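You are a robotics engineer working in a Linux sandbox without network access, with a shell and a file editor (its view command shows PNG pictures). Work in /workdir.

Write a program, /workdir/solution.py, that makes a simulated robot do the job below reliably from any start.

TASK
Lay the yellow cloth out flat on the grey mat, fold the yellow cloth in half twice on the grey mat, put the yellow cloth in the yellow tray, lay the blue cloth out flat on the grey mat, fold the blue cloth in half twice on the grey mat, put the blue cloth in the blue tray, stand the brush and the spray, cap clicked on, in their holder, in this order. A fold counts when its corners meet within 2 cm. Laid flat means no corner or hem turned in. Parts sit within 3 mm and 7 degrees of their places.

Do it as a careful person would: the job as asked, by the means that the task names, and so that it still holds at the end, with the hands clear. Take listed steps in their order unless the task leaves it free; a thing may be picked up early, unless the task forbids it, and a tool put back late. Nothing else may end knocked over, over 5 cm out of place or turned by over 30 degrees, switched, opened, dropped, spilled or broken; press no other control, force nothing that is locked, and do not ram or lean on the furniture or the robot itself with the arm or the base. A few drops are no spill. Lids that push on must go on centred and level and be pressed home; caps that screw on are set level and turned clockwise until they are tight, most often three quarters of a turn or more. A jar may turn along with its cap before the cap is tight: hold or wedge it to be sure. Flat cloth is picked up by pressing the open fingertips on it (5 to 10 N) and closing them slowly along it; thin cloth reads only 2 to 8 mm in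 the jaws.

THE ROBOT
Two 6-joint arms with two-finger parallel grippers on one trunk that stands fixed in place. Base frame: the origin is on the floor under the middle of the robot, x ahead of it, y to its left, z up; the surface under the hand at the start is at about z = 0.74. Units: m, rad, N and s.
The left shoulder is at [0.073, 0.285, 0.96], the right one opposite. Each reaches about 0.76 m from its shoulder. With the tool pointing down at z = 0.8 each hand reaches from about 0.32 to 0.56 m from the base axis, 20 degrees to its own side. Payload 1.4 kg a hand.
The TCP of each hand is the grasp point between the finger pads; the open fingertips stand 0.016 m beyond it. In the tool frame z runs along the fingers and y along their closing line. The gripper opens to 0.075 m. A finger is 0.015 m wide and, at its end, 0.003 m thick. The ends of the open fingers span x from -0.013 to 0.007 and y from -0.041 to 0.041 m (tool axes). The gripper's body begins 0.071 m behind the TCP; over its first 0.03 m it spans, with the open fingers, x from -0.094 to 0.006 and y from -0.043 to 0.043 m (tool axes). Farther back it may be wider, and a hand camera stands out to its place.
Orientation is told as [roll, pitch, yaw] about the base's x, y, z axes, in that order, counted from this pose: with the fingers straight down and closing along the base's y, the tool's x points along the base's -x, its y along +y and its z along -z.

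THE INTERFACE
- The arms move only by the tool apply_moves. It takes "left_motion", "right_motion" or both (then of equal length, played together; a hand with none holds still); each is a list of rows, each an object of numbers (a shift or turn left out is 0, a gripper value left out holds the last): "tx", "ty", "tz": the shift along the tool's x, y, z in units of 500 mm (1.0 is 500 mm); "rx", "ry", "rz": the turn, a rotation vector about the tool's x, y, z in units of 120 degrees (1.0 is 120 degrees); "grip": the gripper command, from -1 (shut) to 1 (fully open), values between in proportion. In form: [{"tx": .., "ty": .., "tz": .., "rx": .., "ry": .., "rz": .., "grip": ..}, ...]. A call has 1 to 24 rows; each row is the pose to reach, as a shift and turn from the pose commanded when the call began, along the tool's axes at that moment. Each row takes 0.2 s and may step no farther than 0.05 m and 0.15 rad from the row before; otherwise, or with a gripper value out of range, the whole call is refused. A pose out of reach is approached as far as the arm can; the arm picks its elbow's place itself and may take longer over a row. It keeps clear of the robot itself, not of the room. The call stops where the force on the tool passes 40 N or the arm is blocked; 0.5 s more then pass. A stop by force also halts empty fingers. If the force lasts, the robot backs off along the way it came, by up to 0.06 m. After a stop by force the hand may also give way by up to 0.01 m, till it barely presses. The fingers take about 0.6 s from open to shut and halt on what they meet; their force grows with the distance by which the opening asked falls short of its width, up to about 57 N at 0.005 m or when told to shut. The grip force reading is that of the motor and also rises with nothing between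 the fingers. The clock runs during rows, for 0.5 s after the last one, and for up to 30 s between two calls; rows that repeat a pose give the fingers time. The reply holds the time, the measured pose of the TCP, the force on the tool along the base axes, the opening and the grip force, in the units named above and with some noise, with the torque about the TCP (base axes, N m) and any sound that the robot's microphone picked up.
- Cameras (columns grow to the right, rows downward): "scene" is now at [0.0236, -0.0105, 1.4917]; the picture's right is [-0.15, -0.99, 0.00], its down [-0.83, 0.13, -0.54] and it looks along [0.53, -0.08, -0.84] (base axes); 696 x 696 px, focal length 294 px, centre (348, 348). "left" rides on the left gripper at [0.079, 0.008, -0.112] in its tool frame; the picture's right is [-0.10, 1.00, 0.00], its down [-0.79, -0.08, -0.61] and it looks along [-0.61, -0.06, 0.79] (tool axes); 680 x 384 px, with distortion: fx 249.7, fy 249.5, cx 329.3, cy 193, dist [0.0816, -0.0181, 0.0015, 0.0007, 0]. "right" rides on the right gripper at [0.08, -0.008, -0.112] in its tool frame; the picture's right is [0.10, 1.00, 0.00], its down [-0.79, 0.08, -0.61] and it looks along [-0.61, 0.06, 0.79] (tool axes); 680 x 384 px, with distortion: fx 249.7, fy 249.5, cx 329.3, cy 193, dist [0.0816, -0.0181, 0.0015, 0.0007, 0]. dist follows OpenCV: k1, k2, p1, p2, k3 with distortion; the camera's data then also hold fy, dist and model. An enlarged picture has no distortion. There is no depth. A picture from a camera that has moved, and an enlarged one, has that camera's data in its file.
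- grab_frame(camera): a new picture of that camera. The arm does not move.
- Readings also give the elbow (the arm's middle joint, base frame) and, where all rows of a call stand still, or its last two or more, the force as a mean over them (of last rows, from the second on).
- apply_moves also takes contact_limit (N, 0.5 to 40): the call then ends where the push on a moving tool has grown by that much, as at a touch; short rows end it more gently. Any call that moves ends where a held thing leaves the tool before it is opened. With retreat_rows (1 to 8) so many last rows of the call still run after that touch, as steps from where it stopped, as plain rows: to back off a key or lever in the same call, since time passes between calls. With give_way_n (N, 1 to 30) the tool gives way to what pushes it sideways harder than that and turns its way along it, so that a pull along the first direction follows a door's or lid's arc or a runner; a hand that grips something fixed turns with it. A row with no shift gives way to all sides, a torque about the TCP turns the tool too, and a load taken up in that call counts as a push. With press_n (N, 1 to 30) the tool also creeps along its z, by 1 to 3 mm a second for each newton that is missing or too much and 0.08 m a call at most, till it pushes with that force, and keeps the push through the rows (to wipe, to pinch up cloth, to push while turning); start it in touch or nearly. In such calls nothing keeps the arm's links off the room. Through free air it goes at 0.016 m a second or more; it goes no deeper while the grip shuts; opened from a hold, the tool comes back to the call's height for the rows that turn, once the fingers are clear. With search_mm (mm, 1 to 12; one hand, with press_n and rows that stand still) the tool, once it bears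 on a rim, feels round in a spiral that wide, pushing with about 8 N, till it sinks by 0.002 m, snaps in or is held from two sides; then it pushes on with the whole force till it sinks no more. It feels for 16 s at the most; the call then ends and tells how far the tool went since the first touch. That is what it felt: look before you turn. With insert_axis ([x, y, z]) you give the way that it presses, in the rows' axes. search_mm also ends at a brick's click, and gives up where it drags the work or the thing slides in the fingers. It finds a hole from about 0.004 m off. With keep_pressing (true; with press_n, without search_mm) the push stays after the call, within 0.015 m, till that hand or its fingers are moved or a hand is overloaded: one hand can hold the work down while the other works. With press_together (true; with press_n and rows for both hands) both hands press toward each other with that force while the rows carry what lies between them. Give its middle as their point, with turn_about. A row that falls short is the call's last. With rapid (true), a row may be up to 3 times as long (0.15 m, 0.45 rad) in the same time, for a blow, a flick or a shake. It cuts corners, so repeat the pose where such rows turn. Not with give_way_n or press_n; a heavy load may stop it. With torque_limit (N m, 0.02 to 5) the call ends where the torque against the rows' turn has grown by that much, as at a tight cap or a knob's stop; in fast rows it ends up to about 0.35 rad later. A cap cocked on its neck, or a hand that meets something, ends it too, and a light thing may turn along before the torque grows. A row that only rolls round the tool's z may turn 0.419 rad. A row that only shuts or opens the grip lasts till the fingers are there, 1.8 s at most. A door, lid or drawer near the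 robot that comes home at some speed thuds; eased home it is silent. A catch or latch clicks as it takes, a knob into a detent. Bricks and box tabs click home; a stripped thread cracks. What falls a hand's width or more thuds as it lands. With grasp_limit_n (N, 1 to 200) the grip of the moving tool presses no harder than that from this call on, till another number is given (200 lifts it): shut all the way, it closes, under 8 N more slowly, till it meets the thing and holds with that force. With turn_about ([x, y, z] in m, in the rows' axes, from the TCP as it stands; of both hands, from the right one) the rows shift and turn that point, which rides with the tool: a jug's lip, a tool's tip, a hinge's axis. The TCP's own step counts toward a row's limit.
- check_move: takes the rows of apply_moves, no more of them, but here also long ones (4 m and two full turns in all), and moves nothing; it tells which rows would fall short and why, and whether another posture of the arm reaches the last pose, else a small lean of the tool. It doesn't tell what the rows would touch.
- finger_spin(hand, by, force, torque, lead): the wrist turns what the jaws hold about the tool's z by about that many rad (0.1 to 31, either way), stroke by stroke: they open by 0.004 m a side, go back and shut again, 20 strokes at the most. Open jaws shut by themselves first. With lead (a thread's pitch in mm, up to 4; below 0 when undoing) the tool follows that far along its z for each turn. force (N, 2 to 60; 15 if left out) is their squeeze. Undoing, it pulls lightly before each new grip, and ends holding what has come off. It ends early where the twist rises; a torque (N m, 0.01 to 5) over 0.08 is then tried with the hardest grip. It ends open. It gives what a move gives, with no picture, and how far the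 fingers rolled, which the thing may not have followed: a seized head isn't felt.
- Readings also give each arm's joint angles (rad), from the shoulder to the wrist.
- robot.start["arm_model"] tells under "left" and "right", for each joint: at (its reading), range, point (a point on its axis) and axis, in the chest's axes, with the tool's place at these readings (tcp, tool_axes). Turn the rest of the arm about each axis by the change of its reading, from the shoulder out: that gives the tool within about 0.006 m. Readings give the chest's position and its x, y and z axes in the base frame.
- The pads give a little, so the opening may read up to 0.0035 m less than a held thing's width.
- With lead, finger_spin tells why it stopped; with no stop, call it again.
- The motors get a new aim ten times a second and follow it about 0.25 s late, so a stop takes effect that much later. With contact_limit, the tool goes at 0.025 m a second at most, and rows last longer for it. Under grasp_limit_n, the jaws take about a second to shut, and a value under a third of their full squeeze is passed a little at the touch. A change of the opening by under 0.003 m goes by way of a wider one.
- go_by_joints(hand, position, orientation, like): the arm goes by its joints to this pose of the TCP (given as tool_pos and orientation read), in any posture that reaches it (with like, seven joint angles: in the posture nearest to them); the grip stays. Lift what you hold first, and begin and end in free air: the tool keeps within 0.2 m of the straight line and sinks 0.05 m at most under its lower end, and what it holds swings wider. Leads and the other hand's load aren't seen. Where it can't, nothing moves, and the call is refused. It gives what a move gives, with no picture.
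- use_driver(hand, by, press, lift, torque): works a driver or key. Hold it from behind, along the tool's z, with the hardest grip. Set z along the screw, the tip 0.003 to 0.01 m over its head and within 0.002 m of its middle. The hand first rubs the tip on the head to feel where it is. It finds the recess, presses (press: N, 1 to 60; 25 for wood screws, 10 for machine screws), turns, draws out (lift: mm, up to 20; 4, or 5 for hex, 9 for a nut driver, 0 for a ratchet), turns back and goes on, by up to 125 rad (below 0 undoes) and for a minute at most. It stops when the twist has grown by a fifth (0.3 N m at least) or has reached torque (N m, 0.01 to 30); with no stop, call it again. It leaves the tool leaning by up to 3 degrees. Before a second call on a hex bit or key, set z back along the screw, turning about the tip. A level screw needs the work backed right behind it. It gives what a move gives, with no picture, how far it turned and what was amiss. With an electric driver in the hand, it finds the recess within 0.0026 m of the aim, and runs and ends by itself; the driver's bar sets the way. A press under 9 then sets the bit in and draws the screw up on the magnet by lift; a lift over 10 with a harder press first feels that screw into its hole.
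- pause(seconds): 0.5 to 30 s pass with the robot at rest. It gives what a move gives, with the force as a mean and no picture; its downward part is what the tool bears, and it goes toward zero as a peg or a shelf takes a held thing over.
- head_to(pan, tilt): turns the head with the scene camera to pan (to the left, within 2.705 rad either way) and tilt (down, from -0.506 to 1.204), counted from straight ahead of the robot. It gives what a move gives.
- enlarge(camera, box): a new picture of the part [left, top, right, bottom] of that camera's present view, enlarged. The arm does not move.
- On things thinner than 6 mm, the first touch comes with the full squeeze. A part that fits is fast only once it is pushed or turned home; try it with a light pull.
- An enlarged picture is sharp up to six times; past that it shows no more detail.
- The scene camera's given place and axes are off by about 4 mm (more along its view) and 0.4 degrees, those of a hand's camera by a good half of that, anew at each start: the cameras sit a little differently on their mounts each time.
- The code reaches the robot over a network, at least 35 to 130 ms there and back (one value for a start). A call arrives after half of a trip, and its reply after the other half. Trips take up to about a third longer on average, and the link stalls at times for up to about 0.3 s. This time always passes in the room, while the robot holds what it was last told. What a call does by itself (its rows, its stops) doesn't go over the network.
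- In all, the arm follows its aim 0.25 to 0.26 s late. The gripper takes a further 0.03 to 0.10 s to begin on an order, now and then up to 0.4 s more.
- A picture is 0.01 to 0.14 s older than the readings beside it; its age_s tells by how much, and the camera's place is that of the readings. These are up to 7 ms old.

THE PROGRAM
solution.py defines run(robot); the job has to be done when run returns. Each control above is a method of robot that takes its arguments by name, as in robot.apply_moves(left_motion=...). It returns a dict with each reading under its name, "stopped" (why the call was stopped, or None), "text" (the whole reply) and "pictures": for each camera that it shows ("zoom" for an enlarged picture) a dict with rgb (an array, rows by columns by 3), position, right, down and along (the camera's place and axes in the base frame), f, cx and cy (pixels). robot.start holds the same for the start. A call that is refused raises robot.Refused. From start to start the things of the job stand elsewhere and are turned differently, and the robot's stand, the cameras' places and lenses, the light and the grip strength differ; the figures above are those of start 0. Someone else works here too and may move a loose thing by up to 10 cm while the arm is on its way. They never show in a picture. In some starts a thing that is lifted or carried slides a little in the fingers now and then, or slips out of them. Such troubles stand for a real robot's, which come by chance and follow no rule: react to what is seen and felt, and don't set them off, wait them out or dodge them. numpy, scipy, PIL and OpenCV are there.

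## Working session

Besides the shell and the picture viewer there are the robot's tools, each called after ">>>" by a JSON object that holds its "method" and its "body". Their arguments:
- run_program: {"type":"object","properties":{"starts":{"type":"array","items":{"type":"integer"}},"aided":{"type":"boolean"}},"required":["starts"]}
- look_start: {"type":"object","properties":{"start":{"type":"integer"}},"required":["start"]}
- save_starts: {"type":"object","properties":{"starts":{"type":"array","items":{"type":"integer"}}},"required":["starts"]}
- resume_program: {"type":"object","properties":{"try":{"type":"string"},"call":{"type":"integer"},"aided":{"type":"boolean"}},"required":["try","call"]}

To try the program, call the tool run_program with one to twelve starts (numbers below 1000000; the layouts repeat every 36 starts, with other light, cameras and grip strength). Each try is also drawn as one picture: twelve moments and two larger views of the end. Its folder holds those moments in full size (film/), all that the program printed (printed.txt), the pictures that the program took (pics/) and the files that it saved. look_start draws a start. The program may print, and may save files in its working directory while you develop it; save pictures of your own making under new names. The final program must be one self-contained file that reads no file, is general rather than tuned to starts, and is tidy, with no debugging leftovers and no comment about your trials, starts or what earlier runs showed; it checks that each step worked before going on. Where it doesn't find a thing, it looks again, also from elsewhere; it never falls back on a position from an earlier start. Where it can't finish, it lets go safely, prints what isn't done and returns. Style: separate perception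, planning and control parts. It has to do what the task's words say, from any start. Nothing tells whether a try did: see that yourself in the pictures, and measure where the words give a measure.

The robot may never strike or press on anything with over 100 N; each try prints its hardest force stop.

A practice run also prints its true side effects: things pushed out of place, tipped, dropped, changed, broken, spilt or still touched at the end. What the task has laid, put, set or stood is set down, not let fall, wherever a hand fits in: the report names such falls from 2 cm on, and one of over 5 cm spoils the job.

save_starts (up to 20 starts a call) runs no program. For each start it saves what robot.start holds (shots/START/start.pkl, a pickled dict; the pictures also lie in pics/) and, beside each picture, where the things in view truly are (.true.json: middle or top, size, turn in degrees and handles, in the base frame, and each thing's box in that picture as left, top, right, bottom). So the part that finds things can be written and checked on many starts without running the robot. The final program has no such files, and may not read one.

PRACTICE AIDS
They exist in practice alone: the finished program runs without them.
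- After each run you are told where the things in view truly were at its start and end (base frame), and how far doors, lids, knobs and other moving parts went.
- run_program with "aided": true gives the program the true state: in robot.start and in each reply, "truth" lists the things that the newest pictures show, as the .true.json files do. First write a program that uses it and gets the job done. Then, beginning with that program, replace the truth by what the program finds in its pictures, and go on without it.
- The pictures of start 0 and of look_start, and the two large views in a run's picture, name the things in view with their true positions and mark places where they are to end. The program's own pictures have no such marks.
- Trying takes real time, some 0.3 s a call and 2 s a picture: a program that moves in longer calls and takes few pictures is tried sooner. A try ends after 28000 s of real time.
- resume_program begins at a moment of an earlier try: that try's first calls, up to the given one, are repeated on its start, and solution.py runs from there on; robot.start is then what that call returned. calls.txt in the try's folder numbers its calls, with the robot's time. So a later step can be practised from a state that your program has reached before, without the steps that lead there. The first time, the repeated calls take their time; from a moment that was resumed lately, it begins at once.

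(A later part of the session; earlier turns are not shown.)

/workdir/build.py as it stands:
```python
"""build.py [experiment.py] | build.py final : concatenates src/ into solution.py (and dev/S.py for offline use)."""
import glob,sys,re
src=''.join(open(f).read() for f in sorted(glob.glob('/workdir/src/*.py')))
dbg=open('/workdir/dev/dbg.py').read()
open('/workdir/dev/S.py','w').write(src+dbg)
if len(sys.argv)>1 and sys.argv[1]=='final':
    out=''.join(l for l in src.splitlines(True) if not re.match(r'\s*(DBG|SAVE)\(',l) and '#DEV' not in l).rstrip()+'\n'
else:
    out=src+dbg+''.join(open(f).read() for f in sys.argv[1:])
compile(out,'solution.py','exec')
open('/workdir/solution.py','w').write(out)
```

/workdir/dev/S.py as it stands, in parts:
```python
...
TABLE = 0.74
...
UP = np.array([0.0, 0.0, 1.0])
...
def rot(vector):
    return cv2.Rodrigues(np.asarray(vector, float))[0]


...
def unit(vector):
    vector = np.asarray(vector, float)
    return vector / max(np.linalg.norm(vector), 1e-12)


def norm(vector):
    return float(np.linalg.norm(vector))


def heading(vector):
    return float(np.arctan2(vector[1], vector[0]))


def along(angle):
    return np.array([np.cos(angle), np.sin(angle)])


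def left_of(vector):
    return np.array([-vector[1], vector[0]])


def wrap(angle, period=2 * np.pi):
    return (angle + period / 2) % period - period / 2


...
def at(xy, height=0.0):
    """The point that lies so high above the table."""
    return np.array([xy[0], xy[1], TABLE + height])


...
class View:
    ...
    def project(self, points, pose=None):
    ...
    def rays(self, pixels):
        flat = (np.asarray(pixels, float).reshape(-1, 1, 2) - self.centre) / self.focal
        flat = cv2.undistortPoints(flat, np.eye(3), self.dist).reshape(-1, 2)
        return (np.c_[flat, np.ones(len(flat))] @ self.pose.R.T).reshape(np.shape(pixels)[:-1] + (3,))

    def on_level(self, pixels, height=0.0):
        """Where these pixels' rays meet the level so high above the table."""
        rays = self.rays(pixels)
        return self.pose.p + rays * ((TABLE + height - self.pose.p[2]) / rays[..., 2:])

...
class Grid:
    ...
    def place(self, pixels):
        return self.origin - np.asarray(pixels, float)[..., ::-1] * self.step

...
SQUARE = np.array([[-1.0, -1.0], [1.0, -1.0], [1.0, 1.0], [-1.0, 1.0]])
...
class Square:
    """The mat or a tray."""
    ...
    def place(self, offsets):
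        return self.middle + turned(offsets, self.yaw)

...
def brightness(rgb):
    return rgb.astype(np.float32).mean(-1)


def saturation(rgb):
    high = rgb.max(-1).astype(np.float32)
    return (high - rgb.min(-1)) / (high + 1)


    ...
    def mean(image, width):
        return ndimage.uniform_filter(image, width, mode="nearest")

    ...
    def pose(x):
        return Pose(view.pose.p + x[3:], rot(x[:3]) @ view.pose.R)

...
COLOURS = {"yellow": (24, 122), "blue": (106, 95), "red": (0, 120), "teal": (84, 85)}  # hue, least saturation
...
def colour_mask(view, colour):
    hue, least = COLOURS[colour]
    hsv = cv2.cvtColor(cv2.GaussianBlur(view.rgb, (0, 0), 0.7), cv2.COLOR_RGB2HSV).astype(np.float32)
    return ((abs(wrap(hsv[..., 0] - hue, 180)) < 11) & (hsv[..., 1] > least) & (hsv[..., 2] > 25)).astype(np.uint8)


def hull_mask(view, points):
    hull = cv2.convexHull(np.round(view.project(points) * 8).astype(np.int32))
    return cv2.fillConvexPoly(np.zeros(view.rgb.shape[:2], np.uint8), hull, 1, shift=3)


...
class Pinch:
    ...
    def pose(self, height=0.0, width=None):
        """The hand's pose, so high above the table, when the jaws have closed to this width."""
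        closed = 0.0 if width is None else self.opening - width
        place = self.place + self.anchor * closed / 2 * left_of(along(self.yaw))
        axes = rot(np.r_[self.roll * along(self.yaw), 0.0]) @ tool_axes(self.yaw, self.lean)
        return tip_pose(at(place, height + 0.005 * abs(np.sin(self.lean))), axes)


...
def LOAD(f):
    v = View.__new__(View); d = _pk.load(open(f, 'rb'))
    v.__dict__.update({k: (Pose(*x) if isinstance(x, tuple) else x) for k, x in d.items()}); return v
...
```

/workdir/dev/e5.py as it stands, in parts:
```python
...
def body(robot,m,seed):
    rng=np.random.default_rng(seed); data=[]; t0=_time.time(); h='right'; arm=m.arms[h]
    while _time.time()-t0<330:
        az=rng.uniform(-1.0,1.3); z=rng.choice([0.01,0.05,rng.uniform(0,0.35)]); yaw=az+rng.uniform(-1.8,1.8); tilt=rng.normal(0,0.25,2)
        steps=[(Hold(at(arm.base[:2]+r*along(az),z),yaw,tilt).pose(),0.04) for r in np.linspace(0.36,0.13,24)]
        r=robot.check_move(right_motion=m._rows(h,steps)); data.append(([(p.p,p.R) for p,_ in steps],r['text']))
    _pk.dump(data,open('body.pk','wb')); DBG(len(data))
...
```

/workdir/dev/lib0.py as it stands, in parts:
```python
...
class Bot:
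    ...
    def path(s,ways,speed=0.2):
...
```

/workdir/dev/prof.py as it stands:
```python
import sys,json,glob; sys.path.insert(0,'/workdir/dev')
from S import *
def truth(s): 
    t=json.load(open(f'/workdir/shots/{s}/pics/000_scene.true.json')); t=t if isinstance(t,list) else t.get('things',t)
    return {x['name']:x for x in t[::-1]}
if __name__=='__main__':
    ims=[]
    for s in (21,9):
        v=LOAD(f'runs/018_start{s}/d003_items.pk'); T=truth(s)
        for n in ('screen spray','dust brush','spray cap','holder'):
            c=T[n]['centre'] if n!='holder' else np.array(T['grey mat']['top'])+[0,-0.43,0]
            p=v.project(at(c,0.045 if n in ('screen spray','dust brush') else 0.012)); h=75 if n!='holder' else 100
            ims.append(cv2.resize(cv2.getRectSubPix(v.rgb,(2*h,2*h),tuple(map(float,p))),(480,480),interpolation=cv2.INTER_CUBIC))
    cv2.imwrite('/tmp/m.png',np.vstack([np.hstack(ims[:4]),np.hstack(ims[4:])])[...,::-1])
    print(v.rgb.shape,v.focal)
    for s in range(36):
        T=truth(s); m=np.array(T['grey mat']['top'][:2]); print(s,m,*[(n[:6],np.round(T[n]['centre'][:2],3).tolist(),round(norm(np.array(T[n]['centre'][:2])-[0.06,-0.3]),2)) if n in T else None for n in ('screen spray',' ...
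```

View /tmp/m.png

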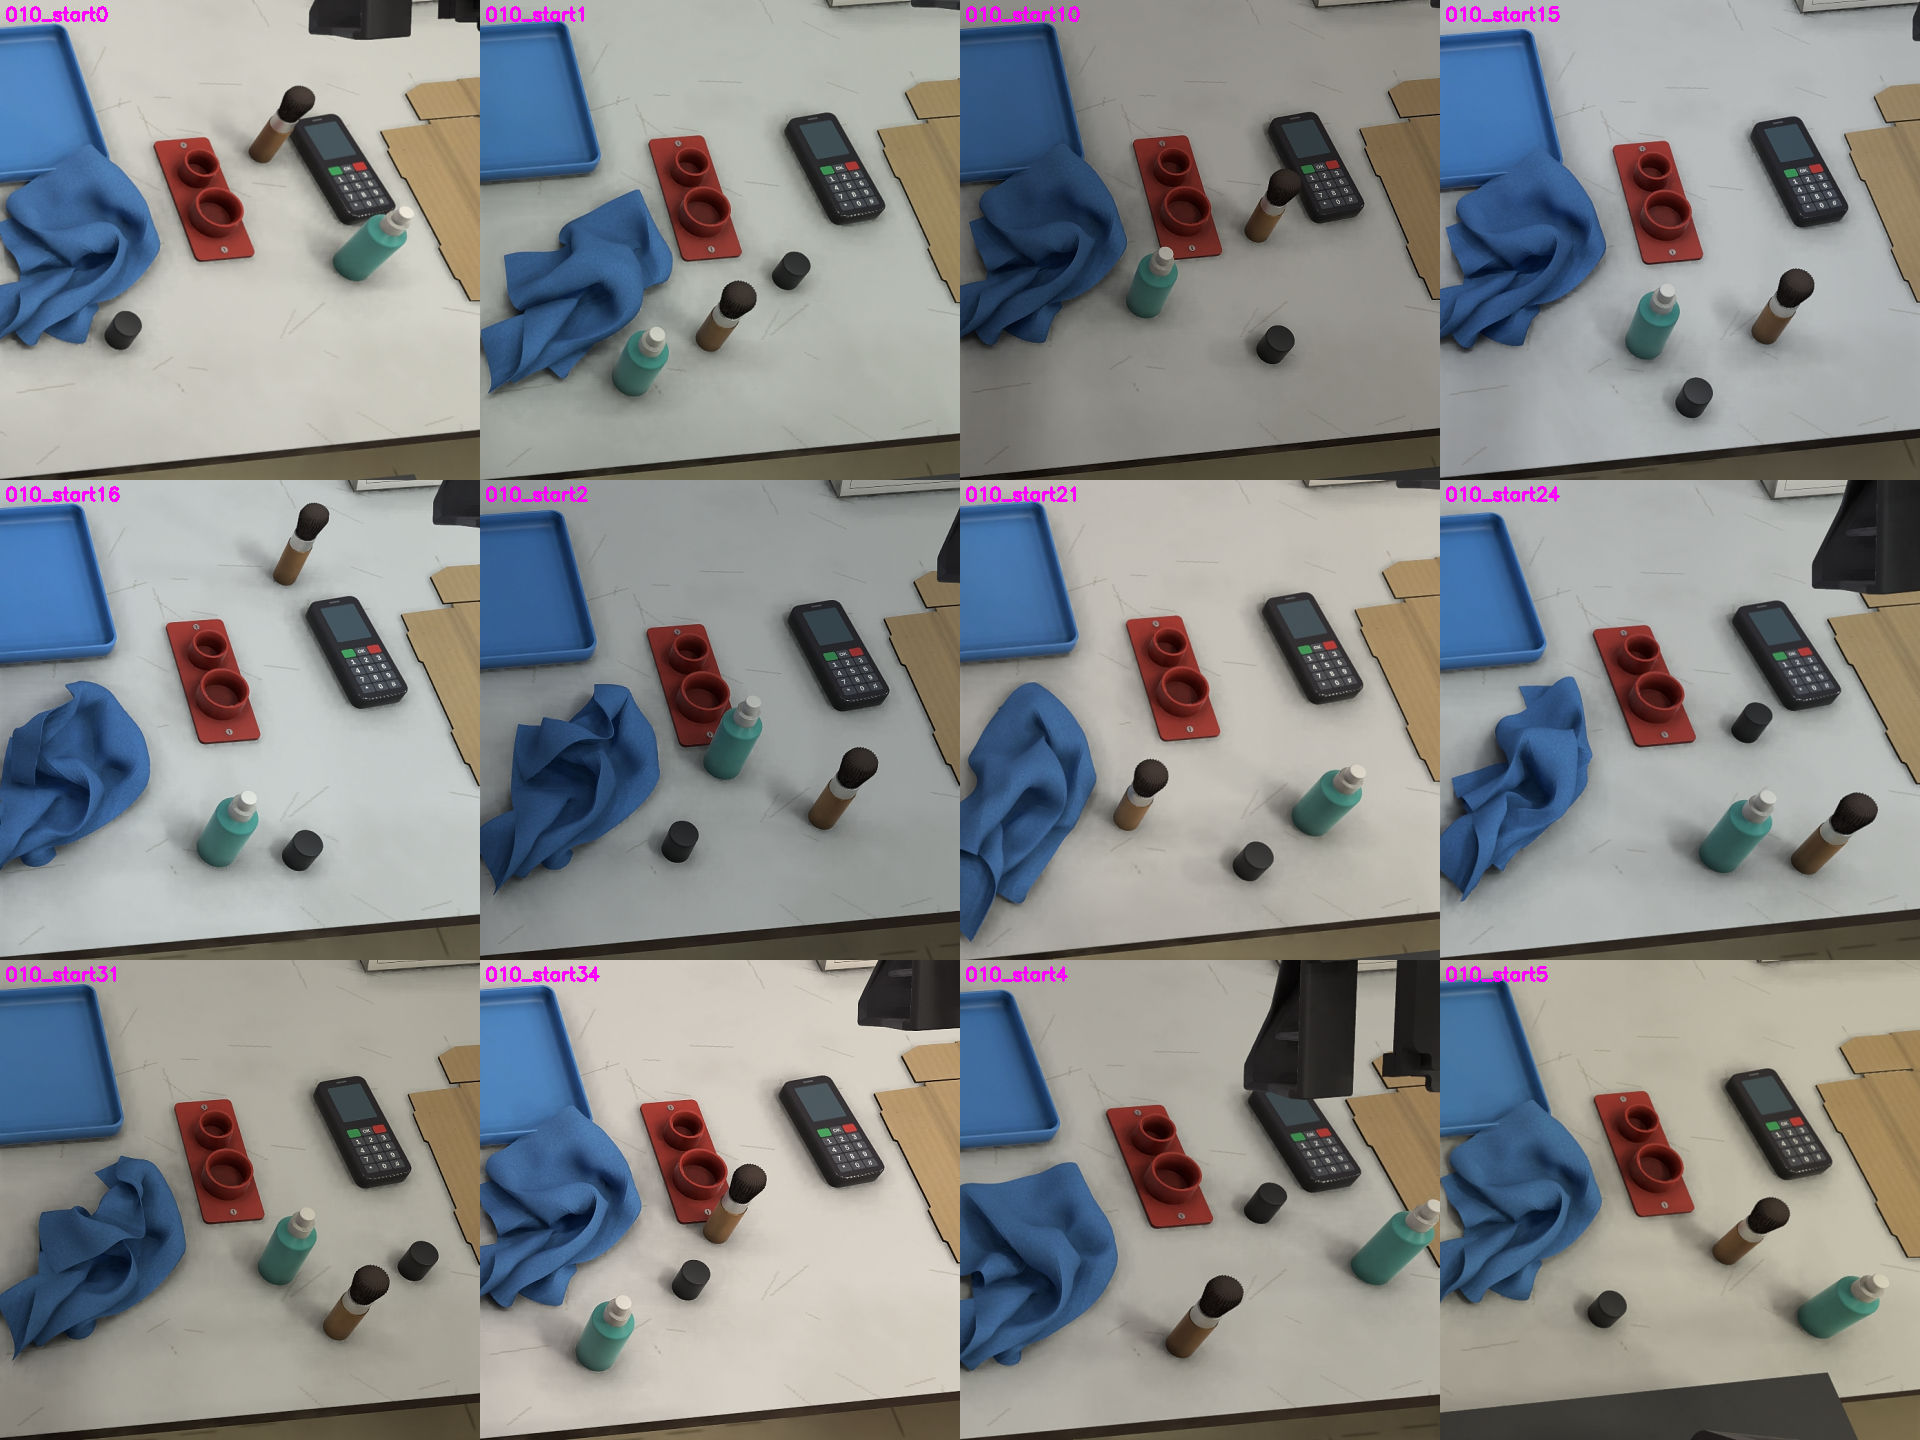

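```bash
cd /workdir && cat > /tmp/a.py <<'E'
import sys; sys.path.insert(0,'dev')
from prof import *
import glob
fs=sorted(glob.glob('runs/010_start*/d005_items.pk'))+sorted(glob.glob('runs/018_start*/d003_items.pk'))
for f in fs:
    v=LOAD(f); s=int(f.split('start')[1].split('/')[0]); T=truth(s); hsv=cv2.cvtColor(cv2.GaussianBlur(v.rgb,(0,0),0.7),cv2.COLOR_RGB2HSV)
    out=[f'{s:2d}', 'med',np.median(hsv.reshape(-1,3),0).astype(int).tolist()]
    for n,lo,hi,r in (('dust brush',0.005,0.04,0.009),('dust brush',0.07,0.085,0.008),('screen spray',0.005,0.055,0.014),('spray cap',0.002,0.027,0.010)):
        if n not in T: out.append('-'); continue
        c=np.array(T[n]['centre'][:2]); pts=[at(c+r*along(a),z) for a in np.linspace(0,6.28,12) for z in (lo,hi)]; m=hull_mask(v,pts)>0
        if m.sum()<10: out.append('-'); continue
        out.append(' '.join('%d-%d'%tuple(np.percentile(hsv[m][:,k],[3,97])) for k in range(3))+' |')
    c=np.array(T['parcel box inner wall']['centre']) if 'parcel box inner wall' in T else None
    if c is not None:
        p=v.project(c).astype(int)
        if (p>0).all() and (p<696).all(): out.append(hsv[p[1],p[0]].tolist())
    print(*out)
E
python3 /tmp/a.py; grep -h 'landed' runs/021_start*/log.txt | sed 's/.*miss//' | head -60 | tr '\n' ' '
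```

```text
 0 med [27, 15, 194] 12-30 15-135 58-153 | 4-150 9-94 19-191 | 28-85 12-119 80-204 | 0-35 4-18 29-186 | [18, 99, 180]
 1 med [47, 13, 166] 15-47 11-125 16-178 | 11-47 11-77 17-180 | 33-86 12-129 81-163 | 0-90 0-16 31-176 |
10 med [24, 16, 132] 6-25 15-146 41-135 | 5-23 13-96 13-135 | 20-90 8-125 54-115 | 0-60 0-26 17-125 |
15 med [98, 7, 170] 13-105 3-110 62-179 | 0-120 3-49 17-184 | 88-102 6-130 72-170 | 90-113 6-20 31-165 | [19, 86, 149]
16 med [84, 9, 188] 13-85 5-127 61-190 | 0-85 5-53 21-197 | 53-92 8-126 70-172 | 75-113 7-23 24-170 | [20, 89, 171]
 2 med [83, 9, 144] 14-68 9-128 43-105 | 0-60 6-78 11-50 | 83-95 13-128 51-121 | 70-120 7-28 17-116 |
21 med [22, 17, 173] 14-23 17-127 70-169 | 5-23 16-83 20-188 | 20-86 15-121 67-175 | 0-30 4-26 27-164 | [18, 102, 170]
24 med [75, 7, 168] 15-60 5-131 56-177 | 6-70 3-75 14-185 | 60-88 5-125 64-144 | 0-120 0-20 22-169 | [20, 90, 159]
31 med [24, 23, 151] 14-23 30-142 20-120 | 9-15 64-102 17-61 | 21-85 21-121 69-134 | 10-30 11-34 22-50 |
34 med [18, 22, 194] 13-18 24-139 59-147 | 4-16 25-102 15-114 | 18-85 18-119 61-150 | 0-21 11-33 24-162 |
 4 med [23, 21, 156] 13-21 24-141 47-156 | 6-22 19-119 13-156 | 33-85 20-116 68-153 | 0-30 9-33 20-140 |
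 5 med [23, 31, 162] 13-22 41-143 61-135 | 10-15 72-109 19-66 | 20-82 38-117 73-141 | 15-30 20-41 28-60 | [18, 111, 168]
 0 med [27, 14, 197] 7-17 37-139 63-143 | 3-14 51-102 19-75 | 23-86 20-120 84-158 | 0-120 0-20 28-85 | [18, 98, 183]
 1 med [45, 12, 167] 10-39 12-125 15-129 | 11-45 11-58 41-179 | 33-88 11-130 83-207 | 0-90 0-15 32-184 |
11 med [75, 7, 158] 0-110 5-114 16-118 | 6-15 40-61 21-55 | 30-89 8-127 73-138 | 60-120 6-20 28-58 | [20, 89, 149]
14 med [20, 8, 180] 8-20 7-126 63-183 | 0-15 19-74 15-69 | 13-88 6-120 74-178 | 0-150 0-13 27-154 | [17, 95, 167]
21 med [21, 17, 172] 9-116 9-126 26-142 | 5-13 52-81 22-70 | 17-86 21-120 65-142 | 0-30 4-25 25-69 | [18, 101, 169]
24 med [78, 7, 173] 14-60 5-122 48-177 | 0-75 4-73 14-195 | 45-91 6-124 62-175 | 0-150 0-17 21-176 | [19, 87, 165]
 3 med [17, 36, 194] 13-18 46-145 73-156 | 9-13 76-104 28-77 | 17-82 41-114 77-150 | 8-18 25-45 34-65 | [17, 114, 188]
31 med [24, 23, 154] 14-23 32-140 24-121 | 9-15 64-112 16-61 | 23-85 21-120 67-133 | 10-30 11-35 22-51 |
34 med [18, 21, 194] 13-17 32-136 58-143 | 4-13 51-99 16-71 | 17-85 19-119 61-153 | 0-23 9-33 25-156 |
 4 med [23, 20, 159] 13-21 24-141 55-156 | 6-15 62-120 13-60 | 20-85 26-116 77-147 | 0-30 10-31 25-151 |
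 8 med [17, 15, 157] 6-18 13-134 17-151 | 5-15 19-93 17-82 | 12-88 11-119 61-159 | 0-165 0-28 19-156 |
 9 med [109, 11, 177] 0-25 2-120 53-120 | 0-168 28-85 9-62 | 60-98 3-126 64-138 | 102-135 9-28 22-129 | [17, 84, 158]
 [[0.5, 0.6]]  [[-2.0, -0.8], [-2.5, -3.4]]  [[-1.8, 0.1], [-0.6, -0.2]]  [[-1.0, 0.5], [-1.9, 0.5]]  [[0.1, -0.0], [-0.7, 0.9]]  [[-1.7, -0.0], [-0.5, -0.6]]  [[-1.4, -4.1]]  [[-3.1, 0.1]]  [[-1.5, 2.8], [-0.3, -3.2]]  [[-0.4, -1.2]]  [[-1.1, -1.5]]  [[-4.2, 1.6], [-1.3, -0.2]]  [[0.2, -0.3], [1.7, 0.7]]  [[-0.5, -0.1], [-1.3, -0.9]]  [[-1.0, -0.3], [-0.3, -0.5]]  [[-3.1, -0.0], [0.0, 0.7]]  [[-1.6, -0.0], [0.3, 1.3]]  [[-0.5, -0.0], [-0.9, -0.7]]  [[-1.5, -1.1], [-0.8, -0.7]]  [[1.2, 0.3], [-0.8, -0.3]]  [[-0.7, -1.2], [0.2, 1.2]]  [[-0.2, 0.6]]  [[-1.2, -1.1], [-0.7, 0.3]]  [[-1.6, -0.0], [-0.5, 1.2]]  [[-3.8, 1.0], [-1.5, -1.1]]  [[-4.6, 0.7], [-0.8, 0.2]]  [[-3.5, 0.6]]  [[-2.6, 0.1]]  [[-2.9, 1.1], [-1.1, 2.1]]  [[-1.4, -2.4]]  [[2.0, -0.6]]  [[0.4, -0.1]]  [[-2.0, -1.4], [-1.0, -1.8]]  [[-0.9, 0.1], [2.6, 2.5]]  [[-0.9, 0.2], [-1.7, -0.3]]  [[-1.9, -0.5], [-1.6, 0.3]]  [[-1.1, 1.5]]  [[-0.4, -0.1]]  [[-0.9, 0.3], [-3.0, -2.8]]  [[-2.0, -0.9]]  [[-0.7, 0.6]]  [[-0.9, -0.6], [0.0, 0.4]]  [[1.9, -0.2], [0.1, 1.5]]  [[0.2, -1.8], [-0.5, 0.9]]  [[-1.3, -1.6]]  [[-4.2, 1.9], [-0.1, 0.5]]  [[-1.4, -0.1], [-1.5, 1.0]]  [[-2.8, 0.7], [-3.7, -0.5]]  [[-1.8, -0.4], [-1.8, 0.7]]  [[-0.8, 0.3]]  [[-1.3, -0.9]]  [[-3.3, 1.5], [-0.9, -1.0]]  [[-1.5, -0.6]]  [[-1.6, -0.8]]  [[-1.8, 1.3], [-1.8, 1.3]]  [[-1.9, -0.1]]  [[-0.7, -0.2]]  [[-0.4, -0.3]]  [[-2.8, 2.9], [-1.3, -0.6]]  [[-1.1, 1.2], [-1.8, -2.0]] 
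```

```bash
cd /workdir && cat > src/35_items.py <<'E'

# ----------------------------------------------------------------------------
# Perception: brush, spray, cap and holder
# ----------------------------------------------------------------------------

@dataclass(frozen=True)
class Kind:
    """A round thing, known by the cylinder of one colour that makes its foot."""
    name: str
    colour: str
    radius: float
    coloured: float  # how far up that cylinder goes
    height: float
    grip_height: float


BRUSH = Kind("brush", "brown", 0.011, 0.048, 0.094, 0.043)
SPRAY = Kind("spray", "teal", 0.016, 0.062, 0.095, 0.047)
CAP = Kind("cap", "black", 0.012, 0.029, 0.029, 0.023)
CAP_SEAT, NOZZLE_TOP = 0.066, 0.092
HOLDER_HALF, HOLDER_FLOOR, HOLDER_RIM = np.array([0.065, 0.027]), 0.003, 0.022
SOCKETS = {BRUSH: (0.025, 0.016), SPRAY: (-0.0235, 0.021)}  # place along the holder, outer radius


@dataclass
class Body:
    kind: Kind
    foot: np.ndarray
    axis: np.ndarray

    @property
    def stands(self):
        return self.axis[2] > 0.9

    def balls(self):
        radius = self.kind.radius + 0.003
        return np.array([[*(self.foot + z * self.axis), radius]
                         for z in np.linspace(radius / 2, self.kind.height - radius / 2, int(self.kind.height / 0.01))])

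    def box(self, margin=0.003):
        return (self.balls()[:, None, :3] + (self.kind.radius + margin) * np.vstack([np.eye(3), -np.eye(3)])).reshape(-1, 3)


def item_mask(view, colour):
    """Like colour_mask, but also for dull colours, which are told by their ratio to the table's."""
    if colour in COLOURS:
        return colour_mask(view, colour)
    rgb = cv2.GaussianBlur(view.rgb, (0, 0), 0.7)
    plain = rgb[saturation(rgb) < 0.25]
    table = np.median(plain[brightness(plain) > 0.7 * np.percentile(brightness(plain), 97)], axis=0)
    hue, tint, light = np.moveaxis(cv2.cvtColor((rgb / table).astype(np.float32), cv2.COLOR_RGB2HSV), -1, 0)
    if colour == "brown":
        return ((abs(hue - 26) < 11) & (tint > 0.37) & (light > 0.16) & (light < 0.92)).astype(np.uint8)
    return ((light < 0.46) & (tint * light < 0.05)).astype(np.uint8)


def border_distance(mask):
    """How far each pixel lies outside the mask's border; negative inside."""
    outer, inner = (cv2.distanceTransform(m.astype(np.uint8), cv2.DIST_L2, 5) for m in (mask == 0, mask > 0))
    return cv2.GaussianBlur(np.where(mask > 0, 0.5 - inner, outer - 0.5), (0, 0), 1.0)


def picked(image, pixels, outside=0.0):
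    return ndimage.map_coordinates(image, np.moveaxis(pixels, -1, 0)[::-1], order=1, cval=outside, output=float)


def silhouette(kind, feet, axis, eye, grow=0.0):
    """For each place of the foot, points on the coloured cylinder's outline as it is seen from eye."""
    sight = eye - feet - axis * kind.coloured / 2
    rise = (sight @ axis)[..., None]
    front = (sight - rise * axis) * np.sign(rise)
    front /= np.linalg.norm(front, axis=-1, keepdims=True)
    marks = [(angle, -grow) for angle in np.linspace(-1.3, 1.3, 9)]
    marks += [(side * np.pi / 2, share * kind.coloured) for side in (-1, 1) for share in np.linspace(0.1, 0.9, 6)]
    if kind.coloured == kind.height:
        marks += [(np.pi + angle, kind.coloured + grow) for angle in np.linspace(-1.3, 1.3, 9)]
    angles, heights = np.array(marks).T[..., None]
    radial = np.cos(angles) * front[..., None, :] + np.sin(angles) * np.cross(axis, front)[..., None, :]
    return feet[..., None, :] + heights * axis + (kind.radius + grow) * radial


def likeness(view, mask, kind, feet, axis):
    """Near 1 where the mask fills the thing's outline and ends there."""
    inside, outside = (picked(mask, view.project(silhouette(kind, feet, axis, view.pose.p, grow))).mean(-1)
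                       for grow in (-0.0025, 0.002))
    return inside - outside


def find_body(view, kind, hidden=None, level=0.0, lying=False, near=None, least=0.62):
    """The thing as it stands on this level, or as it lies there; or None."""
    mask = item_mask(view, kind.colour)
    mask = mask if hidden is None else mask * (hidden == 0)
    rows, columns = np.nonzero(mask[::3, ::3] * (view.rays(np.moveaxis(np.indices(mask.shape)[::-1, ::3, ::3], 0, -1))[..., 2] < -0.2))
    if len(rows) < 5:
        return None
    middles = view.on_level(3 * np.c_[columns, rows], level + (kind.radius if lying else kind.coloured / 2))
    middles = np.unique(np.round(middles / 0.002), axis=0)[:, :2] * 0.002
    if near is not None:
        middles = middles[np.linalg.norm(middles - near[0][:2], axis=1) < near[1]]
    middles = np.c_[middles, np.full(len(middles), TABLE + level + (kind.radius if lying else kind.coloured / 2))]
    best = (least, None)
    for axis in [np.r_[along(angle), 0.0] for angle in np.radians(np.arange(0, 360, 10))] if lying else [UP]:
        feet = middles - axis * kind.coloured / 2
        scores = likeness(view, mask, kind, feet, axis)
        if len(scores) and scores.max() > best[0]:
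            best = (scores.max(), Body(kind, feet[scores.argmax()], axis))
    return best[1] and refine_body(view, mask, best[1])


def refine_body(view, mask, body):
    """Fit the thing's outline to the mask's border."""
    distance = border_distance(mask) * norm(view.pose.p - body.foot) / view.focal[0]

    def shifted(x):
        return Body(body.kind, body.foot + [x[0] / 1000, x[1] / 1000, 0.0], rot([0, 0, x[2] / 30]) @ body.axis)

    def gaps(x):
        trial = shifted(x)
        return np.r_[1000 * picked(distance, view.project(silhouette(body.kind, trial.foot, trial.axis, view.pose.p))), x / 30]

    return shifted(least_squares(gaps, np.zeros(3), loss="cauchy", f_scale=0.7).x)


def holder_outline(holder, eye):
    """Points on the plate's outline as it is seen from eye."""
    corners, points = holder.place(SQUARE * HOLDER_HALF), []
    for a, b in zip(corners, np.roll(corners, -1, 0)):
        height = 0.0 if left_of(b - a) @ (eye[:2] - a) < 0 else HOLDER_FLOOR
        points += [at(a + way * unit(b - a), height) for way in np.linspace(0.007, norm(b - a) - 0.007, 20)]
    return np.array(points)


def socket_place(holder, kind):
    return holder.place([SOCKETS[kind][0], 0.0])


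def find_holder(view, guess=None):
    """The red plate, with its x toward the small socket; or None."""
    mask = colour_mask(view, "red")
    if guess is None:
        count, labels, stats, _ = cv2.connectedComponentsWithStats(mask)
        if count < 2:
            return None
        pixels = np.argwhere(labels == 1 + stats[1:, cv2.CC_STAT_AREA].argmax())[:, ::-1]
        places = view.on_level(pixels, HOLDER_FLOOR)[:, :2]
        middle = (np.percentile(places, 2, axis=0) + np.percentile(places, 98, axis=0)) / 2
        guess = Square(middle, wrap(heading(np.linalg.eigh(np.cov(places.T))[1][:, 1]), np.pi))
    distance = border_distance(mask) * norm(view.pose.p - at(guess.middle)) / view.focal[0]

    def shifted(x):
        return Square(guess.middle + x[:2] / 1000, guess.yaw + x[2] / 60)

    def gaps(x):
        return np.r_[1000 * picked(distance, view.project(holder_outline(shifted(x), view.pose.p)), 0.01), x / 30]

    x = np.zeros(3)
    for scale in (3.0, 0.6):
        x = least_squares(gaps, x, loss="cauchy", f_scale=scale).x
    fitting = (abs(gaps(x)[:-3]) < 1.0).reshape(2, 2, -1).sum((0, 2))
    return shifted(x) if fitting.min() >= 8 and fitting.sum() >= 28 else None

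E
python3 build.py && cat > dev/t_items.py <<'E'
import sys; sys.path.insert(0,'/workdir/dev')
from prof import *
import glob,time
fs=sorted(glob.glob('runs/010_start*/d005_items.pk'))+sorted(glob.glob('runs/018_start*/d003_items.pk')); ims=[]
for f in fs:
    v=LOAD(f); s=int(f.split('start')[1].split('/')[0]); T=truth(s); t0=time.time(); out=[]; im=v.rgb.copy(); hid=np.zeros(v.rgb.shape[:2],np.uint8)
    for n,k in (('dust brush',BRUSH),('screen spray',SPRAY),('spray cap',CAP)):
        b=find_body(v,k,hid,least=0.3)
        if b is None: out.append('none'); continue
        sc=likeness(v,item_mask(v,k.colour),k,b.foot,b.axis)
        out.append(f"{((b.foot[:2]-T[n]['centre'][:2])*1e3).round(1) if n in T else None} {sc:.2f} |")
        for p in v.project(silhouette(k,b.foot,b.axis,v.pose.p)): cv2.circle(im,tuple(np.round(p).astype(int).tolist()),1,(255,0,255),-1)
        if k is BRUSH: hid|=hull_mask(v,b.box())
    h=find_holder(v); m=np.array(T['grey mat']['top'][:2])
    if h:
        for p in v.project(np.vstack([holder_outline(h,v.pose.p)]+[[at(socket_place(h,k)+SOCKETS[k][1]*along(a),HOLDER_RIM) for a in np.linspace(0,6.28,20)] for k in SOCKETS])): cv2.circle(im,tuple(np.round(p).astype(int).tolist()),1,(0,255,0),-1)
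    print(s,*out,h and ((h.middle-m).round(4),round(np.degrees(h.yaw),1)),round(time.time()-t0,2)); ims.append(im)
cv2.imwrite('/tmp/m.png',np.hstack([ims[0],ims[9]])[...,::-1])
E
python3 dev/t_items.py
```

```text
0 [11.3 -0. ] 0.89 | [10.9 -0.4] 0.68 | [9.2 1.8] 1.00 | (array([ 0.0296, -0.4391]), np.float64(0.1)) 1.13
1 [3.  5.9] 0.49 | [ 7.7 -0.8] 0.60 | [0.4 5.7] 1.00 | (array([ 0.0215, -0.4349]), np.float64(0.1)) 1.02
10 [-1.7 -4.6] 0.90 | [  9.3 -12.6] 0.60 | [-2.4 -4.2] 1.00 | (array([ 0.0175, -0.4445]), np.float64(0.1)) 1.04
15 [ -5.  -14.6] 0.64 | [ -4.2 -13.6] 0.43 | [ -5.4 -11.8] 1.00 | (array([ 0.0155, -0.4528]), np.float64(-0.0)) 0.94
16 [ 1. -7.] 0.90 | [ 0.9 -6.7] 0.61 | [-0.5 -6.1] 1.00 | (array([ 0.0196, -0.4469]), np.float64(0.1)) 1.1
2 [ 6.  -7.1] 0.90 | [ 6.6 -6.9] 0.84 | [ 4.8 -5.9] 1.00 | (array([ 0.0251, -0.4469]), np.float64(0.1)) 1.12
21 [6.5 0.9] 0.52 | [ 15.3 -11.2] 0.46 | [4.7 2.5] 1.00 | (array([ 0.0255, -0.4388]), np.float64(0.1)) 1.17
24 [10.3  0.7] 0.65 | [11.1  0.9] 0.72 | [9.1 1.9] 1.00 | (array([ 0.0297, -0.4392]), np.float64(0.0)) 1.07
31 [ 0.4 -0.4] 0.74 | [ 0.9 -1.5] 0.51 | [-1.4  0.5] 1.00 | (array([ 0.0195, -0.4405]), np.float64(0.0)) 1.03
34 [ 7.7 -5.3] 0.90 | [ 25.8 -19.9] 0.43 | [ 6.7 -4.3] 1.00 | (array([ 0.0273, -0.4448]), np.float64(0.1)) 1.02
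4 [ 6.  -0.9] 0.68 | [ 6.5 -1.9] 0.71 | [4.8 0.2] 1.00 | (array([ 0.0255, -0.441 ]), np.float64(-0.1)) 0.94
5 [-0.5 -0.2] 0.90 | [1.2 0.2] 0.64 | [-1.6  3.4] 1.00 | (array([ 0.0194, -0.4389]), np.float64(0.0)) 1.01
0 [ 4.1 -0.5] 0.77 | [ 3.8 -1.1] 0.69 | [1.8 1.2] 0.98 | (array([ 0.0222, -0.4397]), np.float64(0.0)) 1.0
1 [-5.1  6. ] 0.48 | [-0.4 -0.7] 0.58 | [-7.3  5.5] 1.00 | (array([ 0.0133, -0.4347]), np.float64(0.1)) 1.09
11 [0.4 2.6] 0.36 | [0.5 1. ] 0.69 | [-1.3  2. ] 1.00 | (array([ 0.0188, -0.4389]), np.float64(0.1)) 1.04
14 [-3.3 -0.7] 0.65 | [-3.6 -2. ] 0.55 | [-5.   0.4] 1.00 | (array([ 0.0156, -0.4406]), np.float64(-0.1)) 0.93
21 [-0.  -2.3] 0.49 | [  8.3 -13.6] 0.51 | [-1.9 -1.1] 1.00 | (array([ 0.0189, -0.4422]), np.float64(0.0)) 0.8
24 [-2.6 -6.1] 0.64 | [-2.  -5.8] 0.78 | [-5.1 -4.7] 1.00 | (array([ 0.0167, -0.4458]), np.float64(0.0)) 0.92
3 [-0.1 -0.1] 0.90 | [ 12.3 -15.3] 0.35 | [-0.7  1.7] 1.00 | (array([ 0.0193, -0.4392]), np.float64(0.1)) 0.98
31 [ 0.5 -1.3] 0.81 | [ 1.1 -2.5] 0.45 | [-0.3 -0.6] 1.00 | (array([ 0.0195, -0.4413]), np.float64(0.0)) 1.02
34 [ 6.6 -5.2] 0.90 | none [ 5.8 -4.1] 1.00 | (array([ 0.026 , -0.4444]), np.float64(0.0)) 1.1
4 [2.7 2.4] 0.72 | [3.4 1.3] 0.71 | [1.3 4.4] 1.00 | (array([ 0.0222, -0.4375]), np.float64(-0.1)) 1.0
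8 [-2.6 -2.6] 0.57 | [-2.  -3.7] 0.57 | [-4.2 -1.2] 1.00 | (array([ 0.0167, -0.4424]), np.float64(0.1)) 0.81
9 [ 4.6 -1.5] 0.66 | [ 4.9 -1.2] 0.60 | [3.7 0.5] 1.00 | (array([ 0.0242, -0.4409]), np.float64(0.1)) 0.78
```

```bash
cd /workdir && cat > /tmp/a.py <<'E'
import sys; sys.path.insert(0,'dev')
from prof import *
import glob
fs=sorted(glob.glob('runs/018_start*/d003_items.pk')); rows=[[],[],[],[]]
for f in [fs[i] for i in (1,2,4,6,8,10)]:
    v=LOAD(f); s=int(f.split('start')[1].split('/')[0]); T=truth(s)
    rgb = cv2.GaussianBlur(v.rgb, (0, 0), 0.7); plain = rgb[saturation(rgb) < 0.25]
    table = np.median(plain[brightness(plain) > 0.7 * np.percentile(brightness(plain), 97)], axis=0)
    hsv=cv2.cvtColor((rgb / table).astype(np.float32), cv2.COLOR_RGB2HSV); out=[]
    for i,(n,k) in enumerate((('dust brush',BRUSH),('screen spray',SPRAY))):
        c=T[n]['centre']; p=v.project(at(c,0.04)); cut=lambda im:cv2.resize(cv2.getRectSubPix(im,(130,130),tuple(map(float,p))),(260,260),interpolation=cv2.INTER_NEAREST)
        rows[2*i].append(cut(v.rgb)); rows[2*i+1].append(cut(np.dstack([item_mask(v,k.colour)*255,np.clip(hsv[...,1]*400,0,255),np.zeros(hsv.shape[:2])]).astype(np.uint8)))
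        m=(hull_mask(v,[at(np.array(c[:2])+0.02*along(a),z) for a in range(7) for z in (0,k.coloured)])>0)&(hsv[...,1]>0.25); m=cv2.erode(m.astype(np.uint8),np.ones((5,5)))>0
        out.append([np.percentile(hsv[m][:,j],[3,50,97]).round(2).tolist() for j in range(3)])
    print(s,table,out)
cv2.imwrite('/tmp/m.png',np.vstack([np.hstack(r) for r in rows])[...,::-1])
E
python3 /tmp/a.py
```

```text
1 [175. 179. 171.] [[[25.94, 29.31, 31.55], [0.33, 0.43, 0.48], [0.31, 0.44, 0.55]], [[171.54, 175.32, 184.46], [0.31, 0.38, 0.5], [0.45, 0.54, 0.78]]]
11 [164. 167. 165.] [[[22.67, 29.25, 217.51], [0.33, 0.42, 0.73], [0.29, 0.45, 0.63]], [[172.2, 174.97, 179.94], [0.33, 0.4, 0.49], [0.36, 0.51, 0.8]]]
21 [187. 183. 175.] [[[25.96, 29.18, 31.44], [0.35, 0.43, 0.47], [0.35, 0.48, 0.66]], [[170.23, 174.89, 179.23], [0.33, 0.37, 0.48], [0.34, 0.48, 0.79]]]
3 [207. 194. 178.] [[[25.33, 27.9, 30.74], [0.43, 0.48, 0.5], [0.31, 0.44, 0.55]], [[169.67, 172.9, 176.57], [0.34, 0.38, 0.48], [0.34, 0.49, 0.77]]]
34 [209. 202. 191.] [[[2.63, 27.77, 30.28], [0.41, 0.46, 0.65], [0.32, 0.47, 0.66]], [[170.47, 175.14, 180.38], [0.3, 0.34, 0.49], [0.36, 0.49, 0.8]]]
8 [166. 161. 156.] [[[22.99, 28.25, 30.17], [0.35, 0.46, 0.51], [0.31, 0.44, 0.53]], [[172.51, 176.42, 181.12], [0.35, 0.4, 0.48], [0.34, 0.5, 0.8]]]
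```

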